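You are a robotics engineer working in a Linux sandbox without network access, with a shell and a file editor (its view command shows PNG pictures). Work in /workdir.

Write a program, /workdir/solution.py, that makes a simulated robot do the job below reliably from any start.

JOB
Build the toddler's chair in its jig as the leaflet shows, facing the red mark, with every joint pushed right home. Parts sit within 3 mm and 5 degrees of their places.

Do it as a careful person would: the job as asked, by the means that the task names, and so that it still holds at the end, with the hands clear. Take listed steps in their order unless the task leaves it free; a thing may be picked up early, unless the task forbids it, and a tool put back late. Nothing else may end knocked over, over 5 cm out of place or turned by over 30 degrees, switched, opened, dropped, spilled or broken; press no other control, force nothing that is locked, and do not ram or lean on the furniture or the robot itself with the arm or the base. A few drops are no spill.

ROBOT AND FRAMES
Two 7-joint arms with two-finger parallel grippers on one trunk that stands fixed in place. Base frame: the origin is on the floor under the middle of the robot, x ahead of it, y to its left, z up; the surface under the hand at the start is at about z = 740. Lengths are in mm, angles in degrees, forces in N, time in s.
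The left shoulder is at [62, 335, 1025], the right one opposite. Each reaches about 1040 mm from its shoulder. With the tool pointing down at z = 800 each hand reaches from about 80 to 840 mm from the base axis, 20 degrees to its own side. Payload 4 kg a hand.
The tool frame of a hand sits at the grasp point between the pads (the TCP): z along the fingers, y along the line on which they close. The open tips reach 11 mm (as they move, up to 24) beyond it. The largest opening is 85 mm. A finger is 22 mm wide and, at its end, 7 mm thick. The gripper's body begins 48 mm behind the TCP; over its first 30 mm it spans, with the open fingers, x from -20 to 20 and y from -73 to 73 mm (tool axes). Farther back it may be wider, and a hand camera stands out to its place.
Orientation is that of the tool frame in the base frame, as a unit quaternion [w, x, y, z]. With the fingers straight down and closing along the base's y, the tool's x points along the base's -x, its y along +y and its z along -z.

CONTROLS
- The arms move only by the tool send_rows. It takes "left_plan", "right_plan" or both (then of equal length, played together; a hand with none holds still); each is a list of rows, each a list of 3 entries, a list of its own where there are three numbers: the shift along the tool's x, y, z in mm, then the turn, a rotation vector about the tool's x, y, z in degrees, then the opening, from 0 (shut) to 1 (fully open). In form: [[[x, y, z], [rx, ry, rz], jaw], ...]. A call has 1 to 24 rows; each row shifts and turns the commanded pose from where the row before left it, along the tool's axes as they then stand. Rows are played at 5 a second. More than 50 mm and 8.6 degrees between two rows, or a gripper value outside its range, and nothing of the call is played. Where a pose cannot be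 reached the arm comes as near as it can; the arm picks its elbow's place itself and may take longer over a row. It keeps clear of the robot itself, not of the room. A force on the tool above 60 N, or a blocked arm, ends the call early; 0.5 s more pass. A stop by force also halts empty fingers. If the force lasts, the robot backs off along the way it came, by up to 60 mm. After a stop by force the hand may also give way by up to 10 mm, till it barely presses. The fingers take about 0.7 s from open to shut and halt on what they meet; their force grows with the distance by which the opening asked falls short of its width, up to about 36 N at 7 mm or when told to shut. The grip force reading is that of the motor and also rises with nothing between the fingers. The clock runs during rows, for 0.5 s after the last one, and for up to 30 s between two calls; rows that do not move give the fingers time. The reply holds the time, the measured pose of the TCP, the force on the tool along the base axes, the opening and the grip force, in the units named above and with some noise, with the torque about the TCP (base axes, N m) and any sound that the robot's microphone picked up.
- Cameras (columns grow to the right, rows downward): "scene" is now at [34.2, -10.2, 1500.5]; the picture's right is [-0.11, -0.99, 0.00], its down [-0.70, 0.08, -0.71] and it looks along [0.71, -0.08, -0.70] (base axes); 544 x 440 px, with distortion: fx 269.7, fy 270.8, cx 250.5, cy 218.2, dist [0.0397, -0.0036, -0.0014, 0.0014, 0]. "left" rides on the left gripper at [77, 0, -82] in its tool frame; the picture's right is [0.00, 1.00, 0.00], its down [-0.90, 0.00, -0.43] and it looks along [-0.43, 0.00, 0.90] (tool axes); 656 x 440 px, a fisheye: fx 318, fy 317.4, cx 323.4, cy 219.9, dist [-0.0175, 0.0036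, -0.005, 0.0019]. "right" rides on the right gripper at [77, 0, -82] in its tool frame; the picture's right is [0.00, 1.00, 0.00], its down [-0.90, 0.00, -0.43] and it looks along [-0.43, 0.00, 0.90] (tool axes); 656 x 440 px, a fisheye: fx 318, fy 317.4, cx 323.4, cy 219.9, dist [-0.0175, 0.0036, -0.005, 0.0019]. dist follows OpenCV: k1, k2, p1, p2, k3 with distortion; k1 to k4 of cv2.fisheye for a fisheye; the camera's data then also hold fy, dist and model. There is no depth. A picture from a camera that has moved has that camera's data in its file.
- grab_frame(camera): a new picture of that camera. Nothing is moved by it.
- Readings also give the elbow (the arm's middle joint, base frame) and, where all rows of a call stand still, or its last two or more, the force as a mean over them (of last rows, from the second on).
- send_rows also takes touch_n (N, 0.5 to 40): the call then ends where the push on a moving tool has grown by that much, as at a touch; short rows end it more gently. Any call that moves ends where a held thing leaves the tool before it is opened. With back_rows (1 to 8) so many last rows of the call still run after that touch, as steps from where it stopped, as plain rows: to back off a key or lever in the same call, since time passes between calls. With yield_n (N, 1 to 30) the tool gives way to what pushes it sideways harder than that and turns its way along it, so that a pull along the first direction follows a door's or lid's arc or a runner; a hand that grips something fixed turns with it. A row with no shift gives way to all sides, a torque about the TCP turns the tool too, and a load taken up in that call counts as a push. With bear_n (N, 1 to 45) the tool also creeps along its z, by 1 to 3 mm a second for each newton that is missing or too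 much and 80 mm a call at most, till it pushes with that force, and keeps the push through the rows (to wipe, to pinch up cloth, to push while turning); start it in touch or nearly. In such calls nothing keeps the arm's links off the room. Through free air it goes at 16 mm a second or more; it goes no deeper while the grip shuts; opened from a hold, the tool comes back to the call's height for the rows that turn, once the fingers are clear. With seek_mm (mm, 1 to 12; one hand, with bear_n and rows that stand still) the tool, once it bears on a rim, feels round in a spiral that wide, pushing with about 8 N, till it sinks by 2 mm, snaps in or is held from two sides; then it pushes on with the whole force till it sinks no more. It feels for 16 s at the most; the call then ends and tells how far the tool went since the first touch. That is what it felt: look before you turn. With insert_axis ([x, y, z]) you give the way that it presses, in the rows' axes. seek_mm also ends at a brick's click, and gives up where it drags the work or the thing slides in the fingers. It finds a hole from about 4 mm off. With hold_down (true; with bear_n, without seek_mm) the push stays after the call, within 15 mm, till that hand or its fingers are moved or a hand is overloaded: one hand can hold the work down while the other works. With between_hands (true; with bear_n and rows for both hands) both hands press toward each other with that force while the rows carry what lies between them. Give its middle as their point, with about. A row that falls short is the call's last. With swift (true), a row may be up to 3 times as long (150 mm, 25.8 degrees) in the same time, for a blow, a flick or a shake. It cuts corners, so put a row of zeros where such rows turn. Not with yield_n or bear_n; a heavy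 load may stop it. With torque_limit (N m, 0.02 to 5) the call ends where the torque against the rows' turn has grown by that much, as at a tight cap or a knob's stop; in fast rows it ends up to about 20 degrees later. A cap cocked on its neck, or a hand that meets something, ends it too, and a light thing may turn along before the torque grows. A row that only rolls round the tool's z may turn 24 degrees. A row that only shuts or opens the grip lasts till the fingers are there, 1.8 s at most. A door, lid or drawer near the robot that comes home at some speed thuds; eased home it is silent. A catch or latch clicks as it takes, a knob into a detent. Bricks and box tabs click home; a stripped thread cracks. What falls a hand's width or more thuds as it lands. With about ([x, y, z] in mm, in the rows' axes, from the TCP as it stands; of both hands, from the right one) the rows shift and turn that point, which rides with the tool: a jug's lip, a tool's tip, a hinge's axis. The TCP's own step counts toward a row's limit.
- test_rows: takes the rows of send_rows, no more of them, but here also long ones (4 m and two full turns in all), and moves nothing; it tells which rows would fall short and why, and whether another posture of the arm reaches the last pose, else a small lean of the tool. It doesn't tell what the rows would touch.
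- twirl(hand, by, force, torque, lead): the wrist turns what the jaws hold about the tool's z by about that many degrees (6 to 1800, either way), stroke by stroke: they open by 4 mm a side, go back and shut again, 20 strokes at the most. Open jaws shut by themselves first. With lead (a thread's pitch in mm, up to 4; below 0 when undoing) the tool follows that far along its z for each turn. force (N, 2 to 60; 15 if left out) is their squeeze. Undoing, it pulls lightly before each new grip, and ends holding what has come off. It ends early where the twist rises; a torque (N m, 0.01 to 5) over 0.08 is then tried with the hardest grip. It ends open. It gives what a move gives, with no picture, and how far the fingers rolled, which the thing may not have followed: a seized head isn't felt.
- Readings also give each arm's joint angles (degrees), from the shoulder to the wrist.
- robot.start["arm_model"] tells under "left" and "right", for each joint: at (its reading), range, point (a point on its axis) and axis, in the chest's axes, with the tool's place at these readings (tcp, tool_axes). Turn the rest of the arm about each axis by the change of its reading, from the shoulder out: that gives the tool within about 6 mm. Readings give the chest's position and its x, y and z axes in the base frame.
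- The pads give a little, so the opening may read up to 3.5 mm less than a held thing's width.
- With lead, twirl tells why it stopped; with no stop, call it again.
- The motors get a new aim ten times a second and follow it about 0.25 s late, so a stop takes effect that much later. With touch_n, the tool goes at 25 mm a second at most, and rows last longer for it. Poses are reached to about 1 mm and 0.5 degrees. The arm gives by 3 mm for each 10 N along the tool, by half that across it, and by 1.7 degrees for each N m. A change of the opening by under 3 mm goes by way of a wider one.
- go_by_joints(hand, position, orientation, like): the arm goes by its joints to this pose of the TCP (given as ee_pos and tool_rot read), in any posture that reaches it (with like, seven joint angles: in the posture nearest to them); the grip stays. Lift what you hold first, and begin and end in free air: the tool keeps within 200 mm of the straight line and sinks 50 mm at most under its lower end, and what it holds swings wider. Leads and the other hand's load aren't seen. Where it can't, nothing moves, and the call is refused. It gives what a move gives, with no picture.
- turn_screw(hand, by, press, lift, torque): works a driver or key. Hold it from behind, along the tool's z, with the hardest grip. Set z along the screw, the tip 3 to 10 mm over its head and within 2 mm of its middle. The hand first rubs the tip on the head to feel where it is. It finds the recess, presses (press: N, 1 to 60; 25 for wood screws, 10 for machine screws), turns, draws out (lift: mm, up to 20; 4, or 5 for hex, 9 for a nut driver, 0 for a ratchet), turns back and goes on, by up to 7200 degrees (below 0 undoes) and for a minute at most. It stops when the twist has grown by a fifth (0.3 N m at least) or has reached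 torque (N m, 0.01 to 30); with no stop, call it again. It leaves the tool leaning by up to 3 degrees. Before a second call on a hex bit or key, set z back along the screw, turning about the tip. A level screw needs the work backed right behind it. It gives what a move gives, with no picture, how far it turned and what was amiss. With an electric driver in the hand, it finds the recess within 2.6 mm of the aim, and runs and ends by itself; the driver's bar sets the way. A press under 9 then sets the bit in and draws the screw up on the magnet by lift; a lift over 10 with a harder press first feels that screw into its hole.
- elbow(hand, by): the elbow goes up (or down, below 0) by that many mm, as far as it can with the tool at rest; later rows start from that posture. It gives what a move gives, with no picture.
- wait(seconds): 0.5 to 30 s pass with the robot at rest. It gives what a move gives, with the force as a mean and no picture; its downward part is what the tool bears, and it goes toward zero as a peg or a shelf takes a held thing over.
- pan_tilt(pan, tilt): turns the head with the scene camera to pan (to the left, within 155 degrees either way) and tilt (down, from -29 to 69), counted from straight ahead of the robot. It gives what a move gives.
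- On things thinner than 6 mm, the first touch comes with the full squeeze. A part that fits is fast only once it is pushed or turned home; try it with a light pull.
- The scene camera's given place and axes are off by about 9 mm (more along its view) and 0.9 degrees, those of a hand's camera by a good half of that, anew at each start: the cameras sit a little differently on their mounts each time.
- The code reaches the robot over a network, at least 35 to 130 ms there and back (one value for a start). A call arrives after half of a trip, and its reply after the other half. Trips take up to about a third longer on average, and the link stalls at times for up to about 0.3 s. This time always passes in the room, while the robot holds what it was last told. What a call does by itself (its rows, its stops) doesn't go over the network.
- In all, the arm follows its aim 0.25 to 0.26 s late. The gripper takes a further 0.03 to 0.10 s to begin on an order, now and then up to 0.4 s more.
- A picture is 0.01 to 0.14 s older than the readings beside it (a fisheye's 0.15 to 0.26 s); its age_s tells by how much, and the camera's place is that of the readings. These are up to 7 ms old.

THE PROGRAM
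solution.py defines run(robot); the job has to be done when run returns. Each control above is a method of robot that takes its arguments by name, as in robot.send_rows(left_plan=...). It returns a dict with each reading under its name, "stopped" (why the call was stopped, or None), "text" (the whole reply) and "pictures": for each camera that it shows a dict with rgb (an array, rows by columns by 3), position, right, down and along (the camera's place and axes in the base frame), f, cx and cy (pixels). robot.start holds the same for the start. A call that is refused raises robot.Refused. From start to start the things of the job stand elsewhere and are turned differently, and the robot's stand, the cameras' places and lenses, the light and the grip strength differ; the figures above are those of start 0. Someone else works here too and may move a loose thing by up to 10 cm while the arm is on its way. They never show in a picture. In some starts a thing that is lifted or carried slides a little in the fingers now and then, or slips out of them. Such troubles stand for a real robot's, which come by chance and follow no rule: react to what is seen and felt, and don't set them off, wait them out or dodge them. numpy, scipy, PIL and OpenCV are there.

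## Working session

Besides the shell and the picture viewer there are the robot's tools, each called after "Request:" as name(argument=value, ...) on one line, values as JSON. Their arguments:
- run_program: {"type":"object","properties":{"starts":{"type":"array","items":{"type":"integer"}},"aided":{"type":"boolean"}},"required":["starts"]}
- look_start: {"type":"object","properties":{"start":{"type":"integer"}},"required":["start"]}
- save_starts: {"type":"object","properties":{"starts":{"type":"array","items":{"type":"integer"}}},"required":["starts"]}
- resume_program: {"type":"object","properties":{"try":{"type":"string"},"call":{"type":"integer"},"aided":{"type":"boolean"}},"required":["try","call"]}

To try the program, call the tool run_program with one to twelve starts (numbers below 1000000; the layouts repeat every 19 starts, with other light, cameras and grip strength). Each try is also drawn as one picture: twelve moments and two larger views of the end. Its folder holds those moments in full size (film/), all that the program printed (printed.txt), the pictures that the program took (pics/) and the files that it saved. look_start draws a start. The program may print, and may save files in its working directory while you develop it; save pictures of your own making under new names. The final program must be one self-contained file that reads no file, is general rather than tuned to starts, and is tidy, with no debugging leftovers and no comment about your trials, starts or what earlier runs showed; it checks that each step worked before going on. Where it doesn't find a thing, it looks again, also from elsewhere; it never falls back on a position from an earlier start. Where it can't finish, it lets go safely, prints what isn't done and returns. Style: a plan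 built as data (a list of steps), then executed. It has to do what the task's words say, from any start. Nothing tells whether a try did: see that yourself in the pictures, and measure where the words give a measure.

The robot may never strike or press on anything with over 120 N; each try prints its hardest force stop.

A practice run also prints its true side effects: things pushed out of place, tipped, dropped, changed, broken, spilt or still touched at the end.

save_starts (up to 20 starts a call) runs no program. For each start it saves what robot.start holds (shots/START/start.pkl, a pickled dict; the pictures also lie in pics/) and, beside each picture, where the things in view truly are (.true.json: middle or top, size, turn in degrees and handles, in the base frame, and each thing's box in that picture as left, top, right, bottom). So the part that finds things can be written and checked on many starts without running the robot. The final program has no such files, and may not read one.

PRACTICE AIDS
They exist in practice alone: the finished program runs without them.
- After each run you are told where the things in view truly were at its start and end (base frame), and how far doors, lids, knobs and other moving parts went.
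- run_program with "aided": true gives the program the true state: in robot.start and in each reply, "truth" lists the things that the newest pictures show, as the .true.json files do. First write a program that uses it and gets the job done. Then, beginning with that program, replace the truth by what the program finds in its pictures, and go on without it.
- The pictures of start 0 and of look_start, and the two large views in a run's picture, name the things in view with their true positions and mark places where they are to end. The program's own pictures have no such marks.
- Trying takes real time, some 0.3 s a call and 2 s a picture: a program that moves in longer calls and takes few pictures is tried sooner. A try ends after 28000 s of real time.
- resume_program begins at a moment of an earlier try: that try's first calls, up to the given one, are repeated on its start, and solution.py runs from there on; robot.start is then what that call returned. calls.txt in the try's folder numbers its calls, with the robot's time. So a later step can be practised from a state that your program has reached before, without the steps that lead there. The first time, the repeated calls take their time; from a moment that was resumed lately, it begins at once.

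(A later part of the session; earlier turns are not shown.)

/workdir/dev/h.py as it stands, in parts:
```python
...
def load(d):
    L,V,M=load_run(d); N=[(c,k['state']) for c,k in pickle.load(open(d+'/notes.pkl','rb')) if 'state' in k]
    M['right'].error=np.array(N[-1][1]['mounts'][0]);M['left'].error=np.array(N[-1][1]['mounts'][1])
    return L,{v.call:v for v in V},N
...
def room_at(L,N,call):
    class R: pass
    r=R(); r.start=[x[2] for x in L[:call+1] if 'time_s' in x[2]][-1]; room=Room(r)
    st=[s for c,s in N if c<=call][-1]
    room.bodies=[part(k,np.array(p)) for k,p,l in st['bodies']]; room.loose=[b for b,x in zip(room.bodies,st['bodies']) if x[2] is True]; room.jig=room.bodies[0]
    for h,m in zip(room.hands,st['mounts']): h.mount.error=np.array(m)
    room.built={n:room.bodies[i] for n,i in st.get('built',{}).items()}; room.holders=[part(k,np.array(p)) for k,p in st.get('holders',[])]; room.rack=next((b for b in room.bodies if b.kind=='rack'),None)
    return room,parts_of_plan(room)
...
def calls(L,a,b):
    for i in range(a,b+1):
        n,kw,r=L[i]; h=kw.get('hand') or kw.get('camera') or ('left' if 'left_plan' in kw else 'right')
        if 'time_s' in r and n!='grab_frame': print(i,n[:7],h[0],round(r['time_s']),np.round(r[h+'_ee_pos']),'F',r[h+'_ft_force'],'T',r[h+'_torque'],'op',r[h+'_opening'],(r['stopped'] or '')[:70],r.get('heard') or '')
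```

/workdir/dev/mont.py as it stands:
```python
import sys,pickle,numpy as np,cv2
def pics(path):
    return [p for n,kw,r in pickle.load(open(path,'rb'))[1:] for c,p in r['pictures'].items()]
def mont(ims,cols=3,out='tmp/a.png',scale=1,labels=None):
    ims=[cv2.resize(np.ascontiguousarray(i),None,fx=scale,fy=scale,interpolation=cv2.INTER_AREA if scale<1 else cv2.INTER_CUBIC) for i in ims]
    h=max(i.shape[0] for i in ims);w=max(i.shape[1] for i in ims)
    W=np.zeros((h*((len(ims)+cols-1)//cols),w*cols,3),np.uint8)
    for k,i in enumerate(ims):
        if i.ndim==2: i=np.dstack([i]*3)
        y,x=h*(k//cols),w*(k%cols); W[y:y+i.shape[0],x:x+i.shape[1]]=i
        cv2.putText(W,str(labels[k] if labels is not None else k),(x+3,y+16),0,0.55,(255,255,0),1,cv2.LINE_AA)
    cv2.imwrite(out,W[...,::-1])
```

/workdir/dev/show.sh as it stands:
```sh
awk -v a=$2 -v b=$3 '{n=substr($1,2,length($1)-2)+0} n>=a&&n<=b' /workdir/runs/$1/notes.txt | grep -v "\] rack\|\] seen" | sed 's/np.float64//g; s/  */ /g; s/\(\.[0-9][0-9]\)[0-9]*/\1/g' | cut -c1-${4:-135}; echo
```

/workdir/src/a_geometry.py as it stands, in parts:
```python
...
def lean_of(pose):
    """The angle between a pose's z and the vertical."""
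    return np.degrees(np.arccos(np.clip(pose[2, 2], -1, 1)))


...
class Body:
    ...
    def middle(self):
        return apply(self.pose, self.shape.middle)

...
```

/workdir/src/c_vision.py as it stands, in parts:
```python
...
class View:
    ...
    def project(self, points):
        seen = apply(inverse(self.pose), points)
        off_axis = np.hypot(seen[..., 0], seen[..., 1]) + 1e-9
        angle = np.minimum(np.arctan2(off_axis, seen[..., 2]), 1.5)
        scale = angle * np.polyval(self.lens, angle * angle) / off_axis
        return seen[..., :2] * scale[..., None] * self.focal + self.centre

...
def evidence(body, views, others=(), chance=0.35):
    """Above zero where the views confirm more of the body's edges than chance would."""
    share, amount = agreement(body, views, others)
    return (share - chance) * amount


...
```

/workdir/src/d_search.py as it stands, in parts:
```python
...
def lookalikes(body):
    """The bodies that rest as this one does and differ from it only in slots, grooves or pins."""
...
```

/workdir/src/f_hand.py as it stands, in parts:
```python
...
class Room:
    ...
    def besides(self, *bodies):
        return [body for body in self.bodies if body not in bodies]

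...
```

```bash
cd /workdir; cat src/c_vision.py; sed -n 95,204p src/a_geometry.py
```

```text
# ---------------------------------------------------------------------------- seeing

CAMERA = shift(77, 0, -82) @ turn(y=-25.47)
MOUNT_SPREAD = [6, 6, 12, 1, 1, 1]


def finger_reach(opening):
    """How far the finger tips stand beyond the TCP."""
    return float(np.interp(opening, [0, 25, 50, 70, 85], [24.3, 24.0, 21.0, 16.5, 11.0]))


def finger_pieces(opening):
    """Pad, knuckle and linkage of both fingers, and the palm, in the tool frame."""
    half, tip = opening / 2, finger_reach(opening)
    elbow_y, elbow_z = (np.interp(opening, [0, 85], ends) for ends in ([64, 73], [-68, -92]))
    linkage = np.vstack([box(17, (half + 3, half + 32), (tip - 52, tip - 45)),
                         box(20, (5, 20), (-85, -70)), box(17, (20, elbow_y), (elbow_z - 5, elbow_z + 5))])
    side = [box(11, (half, half + 7), (tip - 38, tip)),
            box(8, (half + 6, half + 14), (tip - 38, tip - 6)),
            box(14, (half + 1, half + 18), (tip - 50, tip - 38)), linkage]
    return side + [piece * [1, -1, 1] for piece in side] + [box(20, 25, (-100, -49))]


@functools.cache
def finger_shape(opening, spacing=6):
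    return Shape(finger_pieces(opening), spacing)


def sample(image, pixels):
    """The image read between its pixels; zero outside."""
    flat = np.asarray(pixels, np.float32).reshape(-1, 2)
    padded = np.resize(flat, (-(-len(flat) // 512) or 1, 512, 2))
    values = cv2.remap(image, padded, None, cv2.INTER_LINEAR)
    return values.reshape(-1, *image.shape[2:])[:len(flat)].reshape(*pixels.shape[:-1], *image.shape[2:])


def edge_field(tone):
    """Edge strength from 0 to 1, times the cosine and sine of twice the edge's direction."""
    gx, gy = (cv2.Scharr(tone, -1, *order, scale=1 / 32) for order in ((1, 0), (0, 1)))
    xx, yy, xy = (gx * gx).sum(2), (gy * gy).sum(2), (gx * gy).sum(2)
    return np.dstack([xx - yy, 2 * xy]) / (xx + yy + 0.05 ** 2)[..., None]


def on_edges(field, pixels, normal):
    """How well pixels with these normals lie on the edges of an edge field, from -1 to 1."""
    edges, nx, ny = sample(field, pixels), normal[..., 0], normal[..., 1]
    return edges[..., 0] * (nx * nx - ny * ny) + edges[..., 1] * 2 * nx * ny


class Mount:
    """The error of a hand camera's given place, as a shift and turn in its own axes."""

    def __init__(self):
        self.error = np.zeros(6)


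class View:
    """One picture of a hand's fisheye camera."""

    def __init__(self, picture, mount, tool, opening):
        self.mount, self.tool = mount, tool
        self.blockers = [Body("fingers", finger_shape(round(opening)), tool)]
        self.given = tool @ CAMERA
        axes = np.transpose([picture["right"], picture["down"], picture["along"]])
        self.given[:3, :3] = Rotation.from_matrix(axes).as_matrix()
        self.focal = np.array([picture["f"], picture["fy"]])
        self.centre = np.array([picture["cx"], picture["cy"]])
        self.lens = np.r_[picture["dist"][::-1], 1.0]
        self.rgb = picture["rgb"]
        self.size = np.array(self.rgb.shape[1::-1])
        red, green, blue = cv2.split(np.log(cv2.GaussianBlur(self.rgb.astype(np.float32), (0, 0), 0.7) + 60))
        self.tone = np.dstack([0.45 * red + 0.85 * green + 0.2 * blue, red - blue, 1.5 * (red - green)])

    @property
    def pose(self):
        return self.given @ nudge(self.mount.error)

    @property
    def eye(self):
        return self.pose[:3, 3]

    def project(self, points):
        seen = apply(inverse(self.pose), points)
        off_axis = np.hypot(seen[..., 0], seen[..., 1]) + 1e-9
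        angle = np.minimum(np.arctan2(off_axis, seen[..., 2]), 1.5)
        scale = angle * np.polyval(self.lens, angle * angle) / off_axis
        return seen[..., :2] * scale[..., None] * self.focal + self.centre

    def rays(self, pixels):
        seen = (pixels - self.centre) / self.focal
        angle = radius = norm(seen, axis=-1, keepdims=True)
        for _ in range(3):
            angle = radius / np.polyval(self.lens, angle * angle)
        return np.concatenate([unit(seen) * np.sin(angle), np.cos(angle)], -1) @ self.pose[:3, :3].T

    def draw(self, points, along):
        """Pixels of points on edges that run as along says, and the edges' normals there."""
        pixels = self.project(points)
        return pixels, unit(self.project(points + 0.5 * along) - pixels)[..., ::-1] * [1, -1]

    def within(self, pixels, margin=4):
        return (((pixels > margin) & (pixels < self.size - 1 - margin)).all(-1)
                & (norm(pixels - self.centre, axis=-1) < self.size[0] / 2 - margin))

    def sees(self, points, bodies=()):
        """Which points are in the picture and hidden neither by the hands nor by the bodies."""
        seen, eye = self.within(self.project(points)), self.eye
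        for body in [*bodies, *self.blockers]:
            if seen.any():
                seen[seen] = ~body.hides(eye, points[seen])
        return seen

    def clear(self):
        """One where the picture shows the room, zero on the fingers and beyond the lens."""
        clear = np.float32(self.within(np.stack(np.meshgrid(*map(np.arange, self.size)), -1)))
        for piece in pieces_of(self.blockers):
            pixels = self.project((piece[:, None] + piece).reshape(-1, 3) / 2)
            if self.within(pixels, -40).any():
                cv2.fillConvexPoly(clear, cv2.convexHull(pixels.astype(np.int32)), 0)
        return cv2.erode(clear, np.ones((9, 9)))

    def tint(self):
        """Red over green and red over blue, as logarithms, beyond the grey of the table."""
        rgb = cv2.GaussianBlur(self.rgb.astype(np.float32), (0, 0), 0.8) + 8
        tint = np.log(rgb[..., :1] / rgb[..., 1:])
        lit = tint[(self.clear > 0) & (abs(rgb.mean(2) - 140) < 95)]
        grey = np.median(lit[lit[:, 1] <= np.median(lit[:, 1])], axis=0)
        return cv2.split(tint - np.minimum(grey, np.float32([0.22, 0.45])))

    def wood(self):
        """From zero to one, how much each pixel has the colour of the chair's parts."""
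        over_green, over_blue = self.tint()
        return np.clip((over_green + over_blue / 2 - 0.25) / 0.35, 0, 1)

    def red(self):
        over_green, over_blue = self.tint()
        return np.clip((over_green - 0.6 * over_blue - 0.1) / 0.15, 0, 1)


@functools.lru_cache(16)
def blurred_edges(view, blur):
    return cv2.GaussianBlur(edge_field(view.tone), (0, 0), blur)


class Outline:
    """The edges of a body that one view should show."""

    def __init__(self, view, body, others=()):
        shape, axes = body.shape, body.pose[:3, :3]
        points = apply(body.pose, shape.edge_points)
        rays = unit(points - view.eye) @ axes
        sideways = np.cross(rays, shape.edge_along)
        grazing, half_sine = (unit(sideways) * shape.edge_out).sum(1), np.sin(np.radians(shape.edge_angle / 2))
        contour = (shape.edge_angle < 180) & (abs(grazing) > half_sine)
        use = (contour | (abs(shape.edge_angle - 180) > 60)) & (norm(sideways, axis=1) > 0.25)
        use[use] = view.sees(points[use], [body, *others])
        self.view, self.pose, self.contour = view, body.pose, contour[use]
        # Outer edges are rounded, so they show a little inside the shape.
        outward = np.where(contour[:, None], unit(sideways) * np.sign(grazing)[:, None], shape.edge_out)
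        inset = (shape.edge_angle < 180)[:, None] * (outward - shape.edge_out / np.maximum(half_sine, 0.5)[:, None])
        self.points, self.along = (shape.edge_points + shape.rounding * inset)[use], shape.edge_along[use]
        # Foreshortened and distant edges count for less, and so do mere creases.
        pixels_per_mm = view.focal[0] / norm(points - view.eye, axis=1)
        self.weight = (np.minimum(norm(sideways, axis=1) * pixels_per_mm, 2.0) * np.where(contour, 1.0, 0.5))[use]
        # Edges right before the lens are matched in coarser steps than pixels.
        self.stride = np.maximum(pixels_per_mm[use, None] / 3, 1.0)

    def drawn(self, poses):
        """Pixels of the edge points and the normals there, for one pose or a stack of them."""
        axes, place = np.swapaxes(poses[..., :3, :3], -1, -2), poses[..., None, :3, 3]
        return self.view.draw(self.points @ axes + place, self.along @ axes)

    def support(self, poses, blur):
        return on_edges(blurred_edges(self.view, blur), *self.drawn(poses))

    def match(self, pose, reach):
        """Finds the picture's edge beside each edge point, within reach pixels."""
        pixels, normal = self.drawn(pose)
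        step, self.normal = normal * self.stride, normal / self.stride
        offsets = np.arange(-reach - 1, reach + 1.01, 0.5)
        line = pixels[:, None] + offsets[:, None] * step[:, None]
        tangent = step[:, None, ::-1] * [1, -1]
        profile = sum(sample(self.view.tone, line + k * tangent) for k in (-1.5, 0, 1.5)) / 3
        slope = norm(profile[:, 2:] - profile[:, :-2], axis=2)
        before, here, after, offsets = slope[:, :-2], slope[:, 1:-1], slope[:, 2:], offsets[2:-2]
        peaks = (here >= before) & (here > after) & self.view.within(line[:, 2:-2], 2)
        merit = peaks * here / (here + 0.15) * np.exp(-(offsets / reach) ** 2)
        best = np.arange(len(pixels)), merit.argmax(1)
        before, here, after = before[best], here[best], after[best]
        between = np.clip(0.25 * (after - before) / (2 * here - before - after + 1e-9), -0.5, 0.5)
        self.found = pixels + (offsets[best[1]] + between)[:, None] * step
        self.trust = peaks[best] * here ** 2 / (here ** 2 + 0.05 ** 2)

    def misses(self, pose):
        return ((self.view.project(apply(pose, self.points)) - self.found) * self.normal).sum(1)


def fit(body, views, spread, others=(), reaches=(5, 3, 2, 2), about=None, mounts=()):
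    """The body moved so that its edges lie on those of the views.

    spread is how far it may be expected to shift and turn in the frame about (by default the base
    axes at its middle). The errors of the given camera mounts are fitted along with it.
    """
    about = shift(*body.middle) if about is None else about
    spread = np.r_[spread, np.tile(MOUNT_SPREAD, len(mounts))] + 1e-4
    state = np.concatenate([np.zeros(6)] + [mount.error for mount in mounts])

    def adopt(values):
        for i, mount in enumerate(mounts, 1):
            mount.error = values[6 * i:6 * i + 6].copy()
        return about @ nudge(values[:6]) @ inverse(about) @ body.pose

    def misses(values):
        pose = adopt(values)
        return np.concatenate([outline.misses(pose) for outline in outlines])

    for i, reach in enumerate(reaches):
        pose = adopt(state)
        if i % 2 == 0:
            outlines = outlines_of(body.at(pose), views, others)
        if not outlines:
            break
        for outline in outlines:
            outline.match(pose, reach)
        weight = np.concatenate([outline.weight * outline.trust for outline in outlines]) / 2
        miss = misses(state)
        slopes = np.transpose([(misses(state + 0.01 * step) - miss) / 0.01 for step in np.eye(len(state))])
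        change = np.zeros(len(state))
        for scale in (0.5 * reach, 0.35 * reach, 0.25 * reach):
            weighted = slopes.T * weight / (1 + ((miss + slopes @ change) / scale) ** 2)
            change = -np.linalg.solve(weighted @ slopes + np.diag(spread ** -2),
                                      weighted @ miss + state / spread ** 2)
        state = state + change
    return body.at(adopt(state))


def outlines_of(body, views, others=()):
    outlines = [Outline(view, body, others) for view in views]
    return [outline for outline in outlines if len(outline.points) > 5]


def agreement(body, views, others=()):
    """The share of the body's visible edges that the views confirm, and how much edge that is."""
    hits = total = 0.0
    for outline in outlines_of(body, views, others):
        outline.match(body.pose, 2)
        close = np.exp(-(outline.misses(body.pose) / 1.2) ** 2)
        hits += (outline.weight * outline.trust * close).sum()
        total += outline.weight.sum()
    return hits / (total + 5), total


def evidence(body, views, others=(), chance=0.35):
    """Above zero where the views confirm more of the body's edges than chance would."""
    share, amount = agreement(body, views, others)
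    return (share - chance) * amount


def lengthwise(body, views, others, reach):
    """The body, or the body moved along its length if the views show its ends clearly better there."""
    merits = {}
    for coarse in 15 * np.arange(-(reach // 15), reach // 15 + 1):
        offsets = coarse + np.arange(-7.5, 7.5, 0.75)
        poses = np.array([body.pose @ shift(offset) for offset in offsets])
        outlines = outlines_of(body.at(body.pose @ shift(coarse)), views, others)
        ends = [(outline.support(poses, 1.1) - 0.2) @ (outline.weight * (1 - outline.along[:, 0] ** 2))
                for outline in outlines]
        merits.update(zip(offsets, sum(ends) + 9 * (abs(offsets) < 4)))
    best = max(merits, key=merits.get)
    if abs(best) < 4 or body.kind in SQUARE:
        return body
    note('LENGTHWISE', body.kind, best, merits[best], merits[0.0])
    return fit(body.at(body.pose @ shift(best)), views, [1] * 6, others)


def settle(body, views, spread, others=(), about=None, tries=250):
    """A random search within spread for the pose with most edge support, as a start for fit."""
    chance = np.random.default_rng(1)
    about = shift(*body.middle) if about is None else about
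    best = np.zeros((1, 6))
    start = inverse(about) @ body.pose
    for blur, share in ((3.0, 1.0), (2.0, 0.4), (1.1, 0.15)):
        outlines = outlines_of(body.at(about @ nudge(best[0]) @ start), views, others)
        if not outlines:
            break
        trials = np.resize(best, (tries, 6)) + chance.uniform(-share, share, (tries, 6)) * spread
        trials = np.vstack([best, trials])
        poses = np.tile(np.eye(4), (len(trials), 1, 1))
        poses[:, :3, :3] = Rotation.from_rotvec(np.radians(trials[:, 3:])).as_matrix()
        poses[:, :3, 3] = trials[:, :3]
        merit = sum(outline.support(about @ poses @ start, blur) @ outline.weight for outline in outlines)
        best = trials[np.argsort(-merit)[:8]]
    return body.at(about @ nudge(best[0]) @ start)



class Shape:
    """A solid made of convex pieces, with points sampled along its edges and over its faces."""

    def __init__(self, pieces, spacing=2.5, rounding=1.2):
        self.pieces, self.rounding = pieces, rounding
        self.corners = np.vstack(pieces)
        self.low, self.high = self.corners.min(0), self.corners.max(0)
        self.middle = (self.low + self.high) / 2
        self.radius = norm(self.high - self.low) / 2
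        hulls = [ConvexHull(piece) for piece in pieces]
        faces = [np.unique(hull.equations.round(6), axis=0) for hull in hulls]
        most = max(map(len, faces))
        self.planes = np.array([np.resize(face, (most, 4)) for face in faces], np.float32)
        self._sample_edges(hulls, spacing)
        self._sample_faces(hulls)

    def _heights(self, points):
        """Height of the points over every face, as [piece, face, point]."""
        points = np.asarray(points, np.float32).reshape(-1, 3)
        return self.planes[..., :3] @ points.T + self.planes[..., 3:]

    def distance(self, points):
        """A lower bound of the distance to the solid, negative inside it."""
        return self._heights(points).max(1).min(0).reshape(np.shape(points)[:-1])

    def hides(self, eye, points):
        """Whether the solid lies between the eye and each point."""
        start, end = self._heights(eye) + 0.05, self._heights(points) + 0.05
        cross = start / (start - end + 1e-9)
        enter = np.where(start > 0, np.where(end > 0, 2, cross), 0).max(1)
        leave = np.where(end > 0, cross, 1).min(1)
        return (enter < np.minimum(leave, 1)).any(0)

    def _sample_edges(self, hulls, spacing):
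        points, along = [], []
        for hull in hulls:
            for one, neighbours in enumerate(hull.neighbors):
                for other in neighbours[neighbours > one]:
                    if hull.equations[one, :3] @ hull.equations[other, :3] < 0.995:
                        a, b = hull.points[np.intersect1d(*hull.simplices[[one, other]])]
                        count = int(round(norm(b - a) / spacing))
                        points += [a + (b - a) * (i + 0.5) / count for i in range(count)]
                        along += [unit(b - a)] * count
        _, first = np.unique(np.round(points, 1), axis=0, return_index=True)
        points, along = np.array(points)[first], np.array(along)[first]
        # The share of a small ring round an edge that is solid gives the angle between its faces.
        across = unit(np.cross(along, [0.31, 0.53, 0.79]))
        angles = np.linspace(0, 2 * np.pi, 48, endpoint=False)[:, None, None]
        ring = np.cos(angles) * across + np.sin(angles) * np.cross(along, across)
        solid = self.distance(points + 0.3 * ring) < 1e-3
        share = solid.mean(0)
        real = (abs(share - 0.5) > 0.035) & (share < 0.9)
        self.edge_points, self.edge_along = points[real], along[real]
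        self.edge_out = -unit((ring * solid[..., None]).sum(0))[real]
        self.edge_angle = 360 * share[real]

    def _sample_faces(self, hulls, count=700):
        chance = np.random.default_rng(0)
        corners = np.vstack([hull.points[hull.simplices] for hull in hulls])
        out = np.vstack([hull.equations[:, :3] for hull in hulls])
        area = norm(np.cross(corners[:, 1] - corners[:, 0], corners[:, 2] - corners[:, 0]), axis=1)
        which = chance.choice(len(area), count, p=area / area.sum())
        points = (chance.dirichlet([1, 1, 1], count)[..., None] * corners[which]).sum(1)
        self.skin = points[self.distance(points + 0.2 * out[which]) > 0.1]
        self.core = points - 2 * out[which]


@dataclass(eq=False)
class Body:
    """A shape at a place."""
    kind: str
    shape: Shape
    pose: np.ndarray

    @property
    def middle(self):
        return apply(self.pose, self.shape.middle)

    def at(self, pose):
        return Body(self.kind, self.shape, pose)

    def distance(self, points):
        return self.shape.distance(apply(inverse(self.pose), points))

    def overlaps(self, other):
        """Whether a good share of either body lies within the other."""
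        if norm(self.middle - other.middle) > self.shape.radius + other.shape.radius:
            return False
        return any((a.distance(apply(b.pose, b.shape.core)) < 0).mean() > 0.05
                   for a, b in ((self, other), (other, self)))

    def hides(self, eye, points):
        off_ray = norm(np.cross(unit(points - eye), self.middle - eye), axis=1)
        hidden = off_ray < self.shape.radius
        if hidden.any():
            back = inverse(self.pose)
            hidden[hidden] = self.shape.hides(apply(back, eye), apply(back, points[hidden]))
        return hidden


def pieces_of(bodies):
    """The corners of all the bodies' convex pieces."""
    return [apply(body.pose, piece) for body in bodies for piece in body.shape.pieces]


def joined(bodies):
    return Body(bodies[0].kind, Shape(pieces_of(bodies)), np.eye(4))
```

```bash
cd /workdir; export OMP_NUM_THREADS=1; sh dev/show.sh 028_start21 640 720 170; python - <<'E'
exec(open('dev/h.py').read())
L,V,N=load('runs/028_start21')
calls(L,684,700)
E
```

```text
[651] held 27.7 [ 0.5 0.1 0.2 -0. -0.1 0. ] [0.69, 0.71, 0.79, 0.79] true [ 0.1 0. -0.3] tilt 1
[655] held 27.7 [-0. 0.6 -0.4 0.4 -0. 0.2] [0.61, 0.61, 0.61, 0.61, 0.65] true [0.4 0.1 0.6] tilt 1
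[656] aside [ 0.5 -5.7 0. ]
[660] in False [ 0.3 -5.3 45.2 0. 0.1 0.2] 0.0 (0, 0)
[662] aside [ 0.5 -5.7 0. ]
[666] in False [ 0.3 -4.4 45.1 0. 0.1 0.2] 0.0 (1.2, 0)
[668] aside [ 0.5 -5.7 0. ]
[672] in False [ 0.6 -6.8 45.1 -0. 0.1 0.3] 0.0 (-1.2, 0)
[674] aside [ 0.5 -5.7 0. ]
[678] in False [-1. -5.6 45.4 -0. 0.1 0.3] 0.0 (0, 1.2)
[680] aside [ 0.5 -5.7 0. ]
[684] in False [ 1.6 -5.7 45.8 -0.2 0.2 0.3] 0.0 (0, -1.2)
[688] held 27.7 [ 0.4 0.1 0.7 -0. -0.1 0. ] [0.67, 0.7, 0.79, 0.79] true [-0.5 0. -0.3] tilt 0
[692] held 27.7 [ 0. -0.4 0.7 -0.2 0.1 0.1] [0.67, 0.67, 0.67, 0.67, 0.69] true [-0.3 0. -0.4] tilt 0
[692] TROUBLE right post: the board under it has shifted 
[695] == search board [624.7 -4.7 896. ]
[697] TROUBLE back board: stopped (right hand): the force on the tool passed its limit at 63 N (the readings are from after the stop); the commanded pose is now the measu
[697] == search board [624.7 -4.7 896. ]
[712] NOT THERE post [624.4 99.8 956.5] [0.2, 879.25]

684 send_ro r 1287 [ 626. -109. 1014.] F [-0.4, 0.7, -1.1] T [-0.01, -0.01, 0.01] op 27.7  
685 send_ro r 1288 [ 626. -108. 1020.] F [-0.1, 0.5, -0.3] T [0.0, 0.01, -0.01] op 27.7  
686 go_by_j r 1289 [ 624. -104. 1050.] F [-0.2, 0.6, -1.3] T [0.04, 0.01, 0.01] op 27.7  
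687 wait r 1290 [ 624. -104. 1050.] F [0.0, -0.6, -1.8] T [-0.04, 0.02, -0.03] op 27.7  
689 go_by_j l 1296 [ 561.   57. 1126.] F [-0.4, -0.5, 0.3] T [-0.02, 0.0, 0.0] op 0.3  
690 wait r 1297 [ 624. -104. 1050.] F [0.0, -0.4, -0.3] T [0.02, 0.0, 0.0] op 27.7  
692 go_by_j l 1302 [ 285.  412. 1102.] F [-0.2, -0.3, -0.8] T [0.01, 0.01, 0.0] op 0.3  
693 send_ro r 1309 [ 624. -104.  968.] F [0.3, -0.1, -0.3] T [-0.03, -0.1, 0.0] op 27.7 stopped in row 8 (right hand): the force on the tool changed by as muc 
694 send_ro r 1311 [ 624. -104.  968.] F [-0.1, -0.3, -0.2] T [-0.03, 0.02, 0.02] op 48.1  
695 send_ro r 1312 [ 625. -104. 1052.] F [0.1, -0.1, 0.4] T [0.04, 0.01, 0.05] op 48.1  
696 send_ro r 1314 [ 625. -104. 1051.] F [0.1, -0.2, 1.0] T [-0.01, 0.02, -0.03] op 85.3  
697 go_by_j r 1317 [ 481.  -42. 1079.] F [10.8, -0.5, 5.2] T [-0.28, -0.11, 0.41] op 85.3 stopped (right hand): the force on the tool passed its limit at 63 N ( 
698 go_by_j r 1327 [ 463.   -5. 1083.] F [0.6, 0.5, 0.4] T [-0.01, 0.01, -0.01] op 85.3  
699 go_by_j r 1330 [463.  -5. 939.] F [-0.5, 0.2, 0.1] T [0.02, 0.0, 0.02] op 85.3  
700 wait r 1331 [463.  -5. 939.] F [-0.6, -0.3, -0.4] T [-0.02, -0.01, -0.01] op 85.3  
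```

```bash
cd /workdir; grep -n "TROUBLE\|let fall" runs/028_start23/notes.txt | cut -c1-140 | tail -22; 
```

```text
53:[290] TROUBLE rear middle board: the board slipped out of the fingers 
59:[315] let fall board [555.5  52.6 956.2]
60:[315] TROUBLE rear middle board: the board slipped out of the fingers 
86:[412] TROUBLE front board: the parts do not lie as they were last seen 
92:[434] TROUBLE front board: the board slipped out of the fingers 
104:[491] let fall peg [ 532.9   43.8 1033.6]
105:[491] TROUBLE left peg: the peg slipped out of the fingers 
117:[584] let fall peg [488.9 -58.2 954.7]
118:[584] TROUBLE right peg: the peg slipped out of the fingers 
150:[709] TROUBLE middle slat: the parts do not lie as they were last seen 
156:[734] let fall slat [ 745.9 -247.5  829.2]
157:[734] TROUBLE middle slat: the slat slipped out of the fingers 
169:[783] TROUBLE highest slat: the fingers did not close on the slat 
176:[807] let fall slat [ 758.4 -210.9 1044.6]
177:[807] TROUBLE highest slat: the slat slipped out of the fingers 
183:[838] let fall slat [ 625.2    6.1 1158. ]
184:[838] TROUBLE highest slat: the slat slipped out of the fingers 
191:[908] TROUBLE highest slat: the fingers did not close on the slat 
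197:[938] TROUBLE highest slat: stopped in row 2 (right hand): the held thing left the tool; the commanded pose is now the measured one 
201:[942] TROUBLE highest slat: the parts do not lie as they were last seen 
208:[971] TROUBLE highest slat: the fingers did not close on the slat 
215:[1004] TROUBLE highest slat: the fingers did not close on the slat 
```

```bash
cd /workdir; export OMP_NUM_THREADS=1; sh dev/show.sh 028_start23 770 1010 170; python - <<'E'
exec(open('dev/h.py').read())
L,V,N=load('runs/028_start23')
calls(L,900,906);calls(L,930,938)
print([ (t['name'],t['centre'],t['tilt'],t['yaw']) for c in V if 895<c<903 for t in V[c].truth if 'slat' in t['name']])
E
```

```text
[773] placed [-0.6 -0.2 0. 0. 0. -0.2] [0.56, 0.64] 
[773] == highest slat [ 835.6 -232.2 744.1] r s13/90 r-10,0 g4 e0
[780] BAD GRIP False 0.0 [-0.8 0.1 0.8 -0. -0. 0.1]
[783] TROUBLE highest slat: the fingers did not close on the slat 
[783] == search slat [ 835.5 -232.7 744.1]
[796] FOUND slat [ 854.6 -231.7 744.9] [19.1 0.9 0.8] lean 90 [0.85, 608.65] 
[796] == highest slat [ 854.6 -231.7 744.9] r s37/90 r0,-25 g0 e6
[804] rolled 24.3 24.3
[807] let fall slat [ 758.4 -210.9 1044.6]
[807] TROUBLE highest slat: the slat slipped out of the fingers 
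[807] == search slat [ 758.4 -210.9 1044.6]
[821] FOUND slat [ 908.8 -271.5 745.2] [ 150.4 -60.6 -299.4] lean 88 [0.8, 542.58] 
[821] == highest slat [ 908.8 -271.5 745.2] r s30/90 r0,0 g0 e6
[838] let fall slat [ 625.2 6.1 1158. ]
[838] TROUBLE highest slat: the slat slipped out of the fingers 
[838] == search slat [ 625.2 6.1 1158. ]
[896] FOUND slat [755.7 49.5 744.6] [ 130.6 43.4 -413.4] lean 90 [0.78, 956.85] 
[896] == highest slat [755.7 49.5 744.6] l s18/90 r-10,0 g8 e0
[905] BAD GRIP False 0.0 [ 0.5 -0. 0.3 0.1 -0.1 0.2]
[908] TROUBLE highest slat: the fingers did not close on the slat 
[908] == search slat [755.6 49.2 744.6]
[928] FOUND slat [772.6 41.2 744.9] [17. -8. 0.4] lean 89 [0.84, 496.04] 
[928] == highest slat [772.6 41.2 744.9] r s45/90 r0,25 g0 e8
[938] TROUBLE highest slat: stopped in row 2 (right hand): the held thing left the tool; the commanded pose is now the measured one 
[938] == highest slat [772.5 40.4 744.9] r s45/90 r0,25 g0 e8
[942] NOT THERE slat [772.7 40. 744.8] ((0.10), (128.72))
[942] TROUBLE highest slat: the parts do not lie as they were last seen 
[942] == search slat [772.7 40. 744.8]
[959] FOUND slat [759.7 45.5 744.5] [-12.9 5.5 -0.3] lean 89 [0.83, 457.89] 
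[959] == highest slat [759.7 45.5 744.5] l s32/90 r-10,0 g6 e0
[968] BAD GRIP False 0.2 [-0.9 0.4 1. 0. -0. -0.1]
[971] TROUBLE highest slat: the fingers did not close on the slat 
[971] == search slat [760. 45. 744.5]
[992] FOUND slat [769.6 41.8 744.5] [ 9.7 -3.2 0. ] lean 92 [0.83, 514.94] 
[992] == highest slat [769.6 41.8 744.5] l s25/90 r-10,0 g4 e0
[1001] BAD GRIP False 0.1 [ 0.1 0.3 0.9 -0.3 0. -0. ]
[1004] TROUBLE highest slat: the fingers did not close on the slat 

900 wait r 1879 [ 300. -330. 1103.] F [-0.7, -0.4, 0.1] T [-0.01, -0.02, 0.0] op 0.3  
902 send_ro l 1881 [756. 100. 915.] F [-0.1, 0.3, -0.6] T [0.01, 0.04, 0.04] op 43.5  
903 go_by_j l 1882 [774.  93. 790.] F [-0.1, -1.1, 0.4] T [0.02, 0.01, -0.02] op 43.5  
904 send_ro l 1883 [778.  91. 772.] F [0.0, -0.4, 0.6] T [0.02, -0.01, -0.03] op 43.5  
905 send_ro l 1885 [778.  91. 773.] F [0.2, -1.3, 3.2] T [0.01, -0.04, 0.03] op 0.0  
906 send_ro l 1886 [778.  91. 772.] F [-0.1, -0.3, -0.8] T [-0.01, 0.02, -0.03] op 42.7  
930 go_by_j r 1952 [ 691.    7. 1095.] F [-0.6, -0.1, -0.3] T [0.02, -0.01, -0.03] op 0.3  
931 go_by_j r 1954 [768.  19. 916.] F [0.4, 0.9, 0.4] T [-0.01, -0.02, -0.03] op 0.3  
932 send_ro r 1955 [768.  19. 915.] F [-1.0, -1.1, 0.2] T [0.02, -0.03, -0.01] op 85.2  
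933 wait r 1956 [768.  19. 915.] F [-0.1, 0.6, 0.6] T [-0.01, 0.03, -0.01] op 85.2  
935 send_ro r 1958 [768.  19. 915.] F [-0.1, 0.0, 0.5] T [0.01, 0.02, -0.01] op 50.4  
936 go_by_j r 1959 [768.  19. 787.] F [0.7, -0.1, -0.9] T [0.02, -0.01, -0.02] op 50.4  
937 send_ro r 1960 [767.  17. 768.] F [0.0, -0.2, -1.0] T [0.0, -0.01, -0.02] op 50.4  
938 send_ro r 1962 [768.  16. 773.] F [0.4, 0.2, 0.1] T [0.02, 0.0, 0.01] op 0.0 stopped in row 2 (right hand): the held thing left the tool; the comma 
[]
```

```bash
cd /workdir; export OMP_NUM_THREADS=1; sh dev/show.sh 028_start30 500 765 150 | grep -v "in False\|aside \[" | head -70
```

```text
[512] let fall peg [ 605.8 -65.7 1024.3]
[512] TROUBLE right peg: the peg slipped out of the fingers 
[512] == search peg [ 605.8 -65.7 1024.3]
[525] FOUND peg [580.2 -65.7 910.2] [ -25.6 0. -114.1] lean 90 [0.62, 379.38] true [-0.2 0.7 -0.2] tilt 90
[525] == right peg [580.2 -65.7 910.2] r s45/45 r0,0 g1 e15
[540] held 12.2 [-0.2 -0.2 -0.4 -0.3 -0.1 0. ] [0.7, 0.69, 0.72, 0.76] true [0.1 0.6 0.4] tilt 1
[544] in True [-0.7 -0.6 15.7 -0.1 -0.1 0. ] 15.3 (0, 0)
[550] pushed True 0 [0.5 0.5 0.1]
[555] TROUBLE left post: the parts do not lie as they were last seen 
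[555] == left post [ 741.5 -397.8 844.5] r s30/30 r0,0 g0 e0
[567] held 28.1 [ 0.2 0. -0.8 -0. 0. 0.1] [0.57, 0.48, 0.6, 0.61] true [0.5 0.1 0.7] tilt 0
[573] in True [ 0.5 0.4 -0.6 0.2 0. 0.2] 0.0 (0, 0)
[579] placed [ 0.3 -0.1 0. 0. -0. 0.1] [0.59, 0.59] true [ 0. 0. -0.2] tilt 0
[579] == right post [ 806.3 -398.6 844.5] r s15/15 r0,0 g0 e0
[590] let fall post [ 753. -208.2 1004.5]
[590] TROUBLE right post: the post slipped out of the fingers 
[590] == search post [ 753. -208.2 1004.5]
[603] FOUND post [ 778.5 -164.8 777.2] [ 25.5 43.5 -227.3] lean 106 [0.71, 855.08] true [-0.5 -0.2 -0.2] tilt 106
[620] held 28.0 [-0.6 -1.1 -0.3 0. 0.2 -0.4] [0.69, 0.76, 0.84, 0.84] true [0.1 0.3 0.6] tilt 90
[626] in True [ 0.4 -0.2 0.7 0.2 -0.2 -0.1] 0.0 (0, 0)
[632] placed [ 0.8 -0.3 0.1 0. -0. -0.1] [0.89, 0.89] true [ 0. -0. 0.] tilt 90
[635] TROUBLE right post: the parts do not lie as they were last seen 
[635] == right post [ 530.3 -284.6 754. ] r s7/82 r0,0 g0 e0
[648] held 27.9 [-0.6 2.3 -0.7 0.7 0.1 -0. ] [0.68, 0.73, 0.75, 0.75] true [ 0.1 -0.4 0.2] tilt 0
[652] held 27.9 [ -0.4 3. -0.9 0.7 0.9 -90. ] [0.55, 0.56, 0.59, 0.59, 0.59] true [ 0.1 -1.5 0.2] tilt 0
[652] TROUBLE right post: the post has slid too far in the fingers 
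[655] == search post [674.7 -88.9 955.9]
[708] NOT THERE peg [485. 100. 880.7] [0.22, 143.51]
[708] TROUBLE right post: a post is nowhere to be seen 
[708] == search post [674.7 -88.9 955.9]
[721] NOT THERE post [675. 100. 956.2] [0.15, 880.56]
[759] NOT THERE board [485.1 4.1 895.7] [0.12, 1343.32]
[759] NOT THERE peg [485. 100. 880.7] [0.08, 107.37]
[759] NOT THERE peg [485. -90. 880.7] [0.11, 90.89]
[759] NOT THERE post [675. 100. 956.2] [0.16, 1624.27]
[759] TROUBLE right post: a post is nowhere to be seen 
[759] == search post [674.7 -88.9 955.9]
```

```bash
cd /workdir; export OMP_NUM_THREADS=1; sh dev/show.sh 028_start31 120 340 150 | grep -v "in False\|aside \[" | head -70
```

```text
[123] placed [ 0.1 -0.2 0. -0.1 -0. 0.5] [0.69, 0.71] true [-0.1 -0. 0.6] tilt 0
[123] == front right leg [ 485.5 -413.4 805. ] r s0/0 r0,0 g0 e0
[136] let fall leg [ 492. -106. 1052.9]
[136] TROUBLE front right leg: the leg slipped out of the fingers 
[136] == search leg [ 492. -106. 1052.9]
[146] FOUND leg [566.7 -78.9 779.5] [ 74.7 27.1 -273.4] lean 76 [0.79, 469.04] true [-0.7 -0.1 -0.5] tilt 77
[146] NOT THERE plain rail [598.9 -45.1 757. ] [0.32, 331.18]
[146] FOUND plain rail [599.7 -40.8 756.5] [ 0.8 4.2 -0.5] lean 1 [0.69, 326.57] true [ 0.3 -0.2 0.5] tilt 0
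[146] == front right leg [566.7 -78.9 779.5] r s28/67 r0,0 g2 e0
[158] let fall leg [558.7 -83.8 851.4]
[158] TROUBLE front right leg: the leg slipped out of the fingers 
[158] == search leg [558.7 -83.8 851.4]
[169] FOUND leg [579.6 -75.8 778.1] [ 20.9 8. -73.3] lean 79 [0.75, 571.14] true [-0.6 -0.2 -0.1] tilt 79
[172] NOT THERE pinned rail [ 615.2 -160.8 765. ] ((0.16), (305.36))
[172] TROUBLE front right leg: the parts do not lie as they were last seen 
[172] == search pinned rail [ 615.2 -160.8 765. ]
[184] FOUND pinned rail [ 619.3 -168. 765.3] [ 4.2 -7.2 0.3] lean 0 [0.69, 675.69] true [-0.3 -1. -0.3] tilt 0
[184] == front right leg [579.4 -75.5 778. ] r s50/38 r0,-25 g7 e0
[192] rolled 38.1 38.1
[199] held 38.1 [ 1.6 -0. -4.8 -0.2 -9.8 -0.3] [0.23, 0.35, 0.49, 0.66] true [ 0.2 -0.4 -0.1] tilt 10
[203] held 38.1 [ 1.8 -0. -4.4 -0.2 -9.8 -0.4] [0.22, 0.29, 0.68, 0.68, 0.71] true [ 0.2 -0.3 -1.1] tilt 10
[203] TROUBLE front right leg: the leg has slid too far in the fingers 
[212] held 38.1 [-0.1 0.2 -0.4 0.2 0.2 -0.1] [0.66, 0.66, 0.66, 0.66] true [ 0.3 -0.4 -0.3] tilt 0
[218] in True [-0.2 0.3 0.6 0.1 0. -0.1] 0.0 (0, 0)
[220] == front right leg [ 540. -225. 805.] r s0/0 r0,0 g0 e0
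[225] TROUBLE front right leg: the parts do not lie as they were last seen 
[228] TROUBLE front right leg: the parts do not lie as they were last seen 
[244] held 37.8 [ -0.1 130.5 3.1 -0.3 2.5 -180. ] [0.74, 0.66, 0.72, 0.63] true [ 0.1 -0.7 -1.5] tilt 90
[248] held 37.8 [ -0.5 130.2 1.9 -0.4 1.7 -179.8] [0.54, 0.55, 0.55, 0.55, 0.57] true [ 0.2 -0.5 -0.9] tilt 90
[248] TROUBLE front right leg: the leg has slid too far in the fingers 
[259] held 37.8 [ 0. -0.4 0.1 -0. 0.1 -0. ] [0.63, 0.62, 0.63, 0.63] true [0.7 1.1 0.2] tilt 1
[266] in True [ 0.2 0.1 -0.1 0.2 0. 0. ] 0.0 (0, 0)
[268] == front right leg [ 540. -225. 805.] r s0/0 r0,0 g0 e0
[273] TROUBLE front right leg: the parts do not lie as they were last seen 
[282] rolled 38.0 38.0
[288] let fall leg [536.6 106.7 862.4]
[288] TROUBLE front right leg: the leg slipped out of the fingers 
[288] == search leg [536.6 106.7 862.4]
[298] FOUND leg [619.9 88.9 777.7] [ 83.3 -17.8 -84.7] lean 90 [0.78, 428.57] true [ 0.1 0.1 -0.7] tilt 90
[316] held 38.1 [ 0.4 0. 0.9 0. 0.1 -0.1] [0.79, 0.79, 0.79, 0.79] true [-0.7 -0.9 -0.2] tilt 0
[320] held 38.1 [ 0.3 0.1 1. 0.1 -0. -0.2] [0.72, 0.72, 0.72, 0.72, 0.74] true [-0.6 -0.8 -0.2] tilt 0
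[326] in True [-0.1 -0.1 0.6 -0. -0.2 -0.1] 0.0 (0, 0)
[333] placed [ 0.1 0.2 -0. -0. -0.1 0. ] [0.83, 0.84] true [0. 0. 0.] tilt 0
```

```bash
cd /workdir; export OMP_NUM_THREADS=1; sh dev/show.sh 028_start35 50 200 150 | grep -v "in False\|aside \[" | head -50;  sh dev/show.sh 028_start36 330 405 150 | grep -v "in False\|aside \[" | head -30
```

```text
[62] let fall leg [658. -73.2 891.2]
[62] TROUBLE back left leg: the leg slipped out of the fingers 
[62] == search leg [658. -73.2 891.2]
[75] FOUND leg [ 784.8 -112.1 771.3] [ 126.8 -38.9 -119.9] lean 84 [0.7, 525.98] true [ 0.2 -0.9 -2.3] tilt 84
[75] NOT THERE pinned rail [797. -86.8 765. ] [0.13, 443.16]
[75] FOUND pinned rail [827.4 -70.1 749.5] [ 30.4 16.7 -15.5] lean 87 [0.69, 555.56] true [-0.4 -0.9 -0.5] tilt 90
[75] == back left leg [ 413.7 -525. 805. ] r s8/7 r0,0 g0 e0
[87] held 38.2 [-0.4 -0.2 -0.1 -0.1 0.2 -0. ] [0.6, 0.6, 0.61, 0.61] true [ 0.6 -0.5 0.1] tilt 0
[94] in True [ 0.1 0.1 0.4 -0. -0. 0.2] 0.0 (0, 0)
[100] placed [ 0.8 -0.2 0.1 -0. 0. 0.2] [0.59, 0.65] true [ 0. -0.1 0.6] tilt 0
[100] == back right leg [ 386.2 -284.1 805. ] r s0/0 r0,0 g0 e0
[112] held 38.3 [-0.2 -0.7 -0.1 -0.3 0.1 0. ] [0.6, 0.61, 0.6, 0.61] true [-0.4 0.5 0.4] tilt 0
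[115] let fall leg [625.2 -91.6 870.3]
[115] TROUBLE back right leg: the leg slipped out of the fingers 
[115] == search leg [625.2 -91.6 870.3]
[128] FOUND leg [605.2 23.3 776.7] [-20. 114.9 -93.6] lean 90 [0.72, 586.59] true [-0.2 -0.3 0.3] tilt 90
[128] == back right leg [605.2 23.3 776.7] l s52/38 r0,0 g2 e0
[144] held 38.4 [ 0.5 -0.5 0.1 -0.2 -0.2 0. ] [0.68, 0.68, 0.69, 0.69] true [ 0.5 0.2 -0. ] tilt 0
[150] in True [ 0.3 -0.3 0.8 -0.2 0. -0.1] 0.0 (0, 0)
[156] placed [ 0.3 -1. 0.3 0. 0. 0. ] [0.63, 0.68] true [-0.1 -0.1 0.6] tilt 0
[156] == front left leg [ 380.4 -395.9 805. ] r s0/0 r0,0 g0 e0
[169] held 38.1 [ 0.4 -0.2 -0.5 0. -0.2 -0. ] [0.61, 0.6, 0.61, 0.6] true [ 0.6 -0.1 0.1] tilt 0
[175] in True [ 0.2 0.7 0.8 -0.2 0. -0.1] 0.0 (0, 0)
[181] placed [-0.2 -0.1 -0.1 0. -0. 0.3] [0.59, 0.64] true [0. 0. 0.6] tilt 0
[181] == front right leg [ 784.8 -112.1 771.3] r s16/90 r0,0 g0 e0
[198] held 38.4 [ 0.6 3.7 -3.1 2. -0.3 0. ] [0.56, 0.61, 0.81, 0.81] true [ 0.2 -0.2 3.1] tilt 1

[334] FOUND plain rail [725.7 490.4 749.3] [ 3.1 4. -68.8] lean 91 [0.77, 659.03] true [-0.7 -0.4 -0.3] tilt 90
[348] let fall plain rail [765.8 245.5 894.6]
[348] TROUBLE front rail: the plain rail slipped out of the fingers 
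[348] == search plain rail [765.8 245.5 894.6]
[361] FOUND plain rail [790.3 244.9 757.7] [ 24.4 -0.6 -136.8] lean 133 [0.75, 539.79] true [-0.3 -0.9 0.3] tilt 44
[361] == shove [790.3 244.9 757.7] l s35/35 r0,0 g0.0 e431
[368] slid [ 7.8 44.3 0. ] [0.5 5. 1.7 0.1 0.1 0.2] [-0.7 -0.2 1.8]
[369] == search plain rail [798.1 289.2 757.7]
[382] FOUND plain rail [788.2 283.7 759.3] [-9.9 -5.6 1.5] lean 150 [0.74, 585.83] true [-0.2 -0.7 -0.3] tilt 30
[382] == shove [788.2 283.7 759.3] l s15/15 r0,0 g0.0 e768
[389] slid [ 7.8 44.3 0. ] [ 1.6 2.4 -0.1 -0.2 0.1 0.1] [-0.6 0.2 0.1]
[390] == search plain rail [796. 328. 759.3]
[403] FOUND plain rail [790.8 323.4 759.4] [-5.2 -4.5 0.1] lean 149 [0.67, 518.89] true [-0.8 -0.4 -0.4] tilt 30
[403] TROUBLE front rail: no hand can bring a plain rail to its place 
```

```bash
cd /workdir; export OMP_NUM_THREADS=1; cat dev/mont.py; cat > dev/t27.py <<'E'
exec(open('dev/h.py').read())
ims=[]
for d,kind,at,rng in (('028_start30','post',603,(591,603)),('028_start35','leg',128,(116,128)),('028_start31','leg',184,(170,188))):
    L,V,N=load('runs/'+d); room,_=room_at(L,N,at)
    b=[b for b in room.loose if b.kind==kind and lean_of(b.pose)>30][-1]
    vs=[V[c] for c in V if rng[0]<=c<=rng[1]]
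    o=room.besides(b)
    print(d,[round(evidence(x,vs,o)) for x in lookalikes(b)],[(t['yaw'],t['tilt']) for t in vs[0].truth if kind in t['name'] and t['tilt']>30], vs[0].truth[0].keys())
    for v in vs[:4]:
        px=v.project(b.middle[None])[0]; im=cv2.getRectSubPix(v.rgb,(170,170),tuple(map(float,px))); ims.append(cv2.resize(im,None,fx=2,fy=2,interpolation=cv2.INTER_CUBIC))
mont(ims,4)
E
python dev/t27.py
```

```text
import sys,pickle,numpy as np,cv2
def pics(path):
    return [p for n,kw,r in pickle.load(open(path,'rb'))[1:] for c,p in r['pictures'].items()]
def mont(ims,cols=3,out='tmp/a.png',scale=1,labels=None):
    ims=[cv2.resize(np.ascontiguousarray(i),None,fx=scale,fy=scale,interpolation=cv2.INTER_AREA if scale<1 else cv2.INTER_CUBIC) for i in ims]
    h=max(i.shape[0] for i in ims);w=max(i.shape[1] for i in ims)
    W=np.zeros((h*((len(ims)+cols-1)//cols),w*cols,3),np.uint8)
    for k,i in enumerate(ims):
        if i.ndim==2: i=np.dstack([i]*3)
        y,x=h*(k//cols),w*(k%cols); W[y:y+i.shape[0],x:x+i.shape[1]]=i
        cv2.putText(W,str(labels[k] if labels is not None else k),(x+3,y+16),0,0.55,(255,255,0),1,cv2.LINE_AA)
    cv2.imwrite(out,W[...,::-1])
028_start30 [312, 296, 303, 226] [(-15.0, 106)] dict_keys(['name', 'centre', 'size', 'yaw', 'tilt', 'foot_top_z'])
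028_start35 [217, 199, 192, 212, 191, 170, 140, 154] [(-115.0, 84), (-125.0, 90)] dict_keys(['name', 'centre', 'size', 'yaw', 'tilt', 'foot_top_z'])
028_start31 [375, 317, 302, 351, 316, 310, 254, 257] [(-89.0, 79)] dict_keys(['name', 'centre', 'size', 'yaw', 'tilt', 'foot_top_z'])
```

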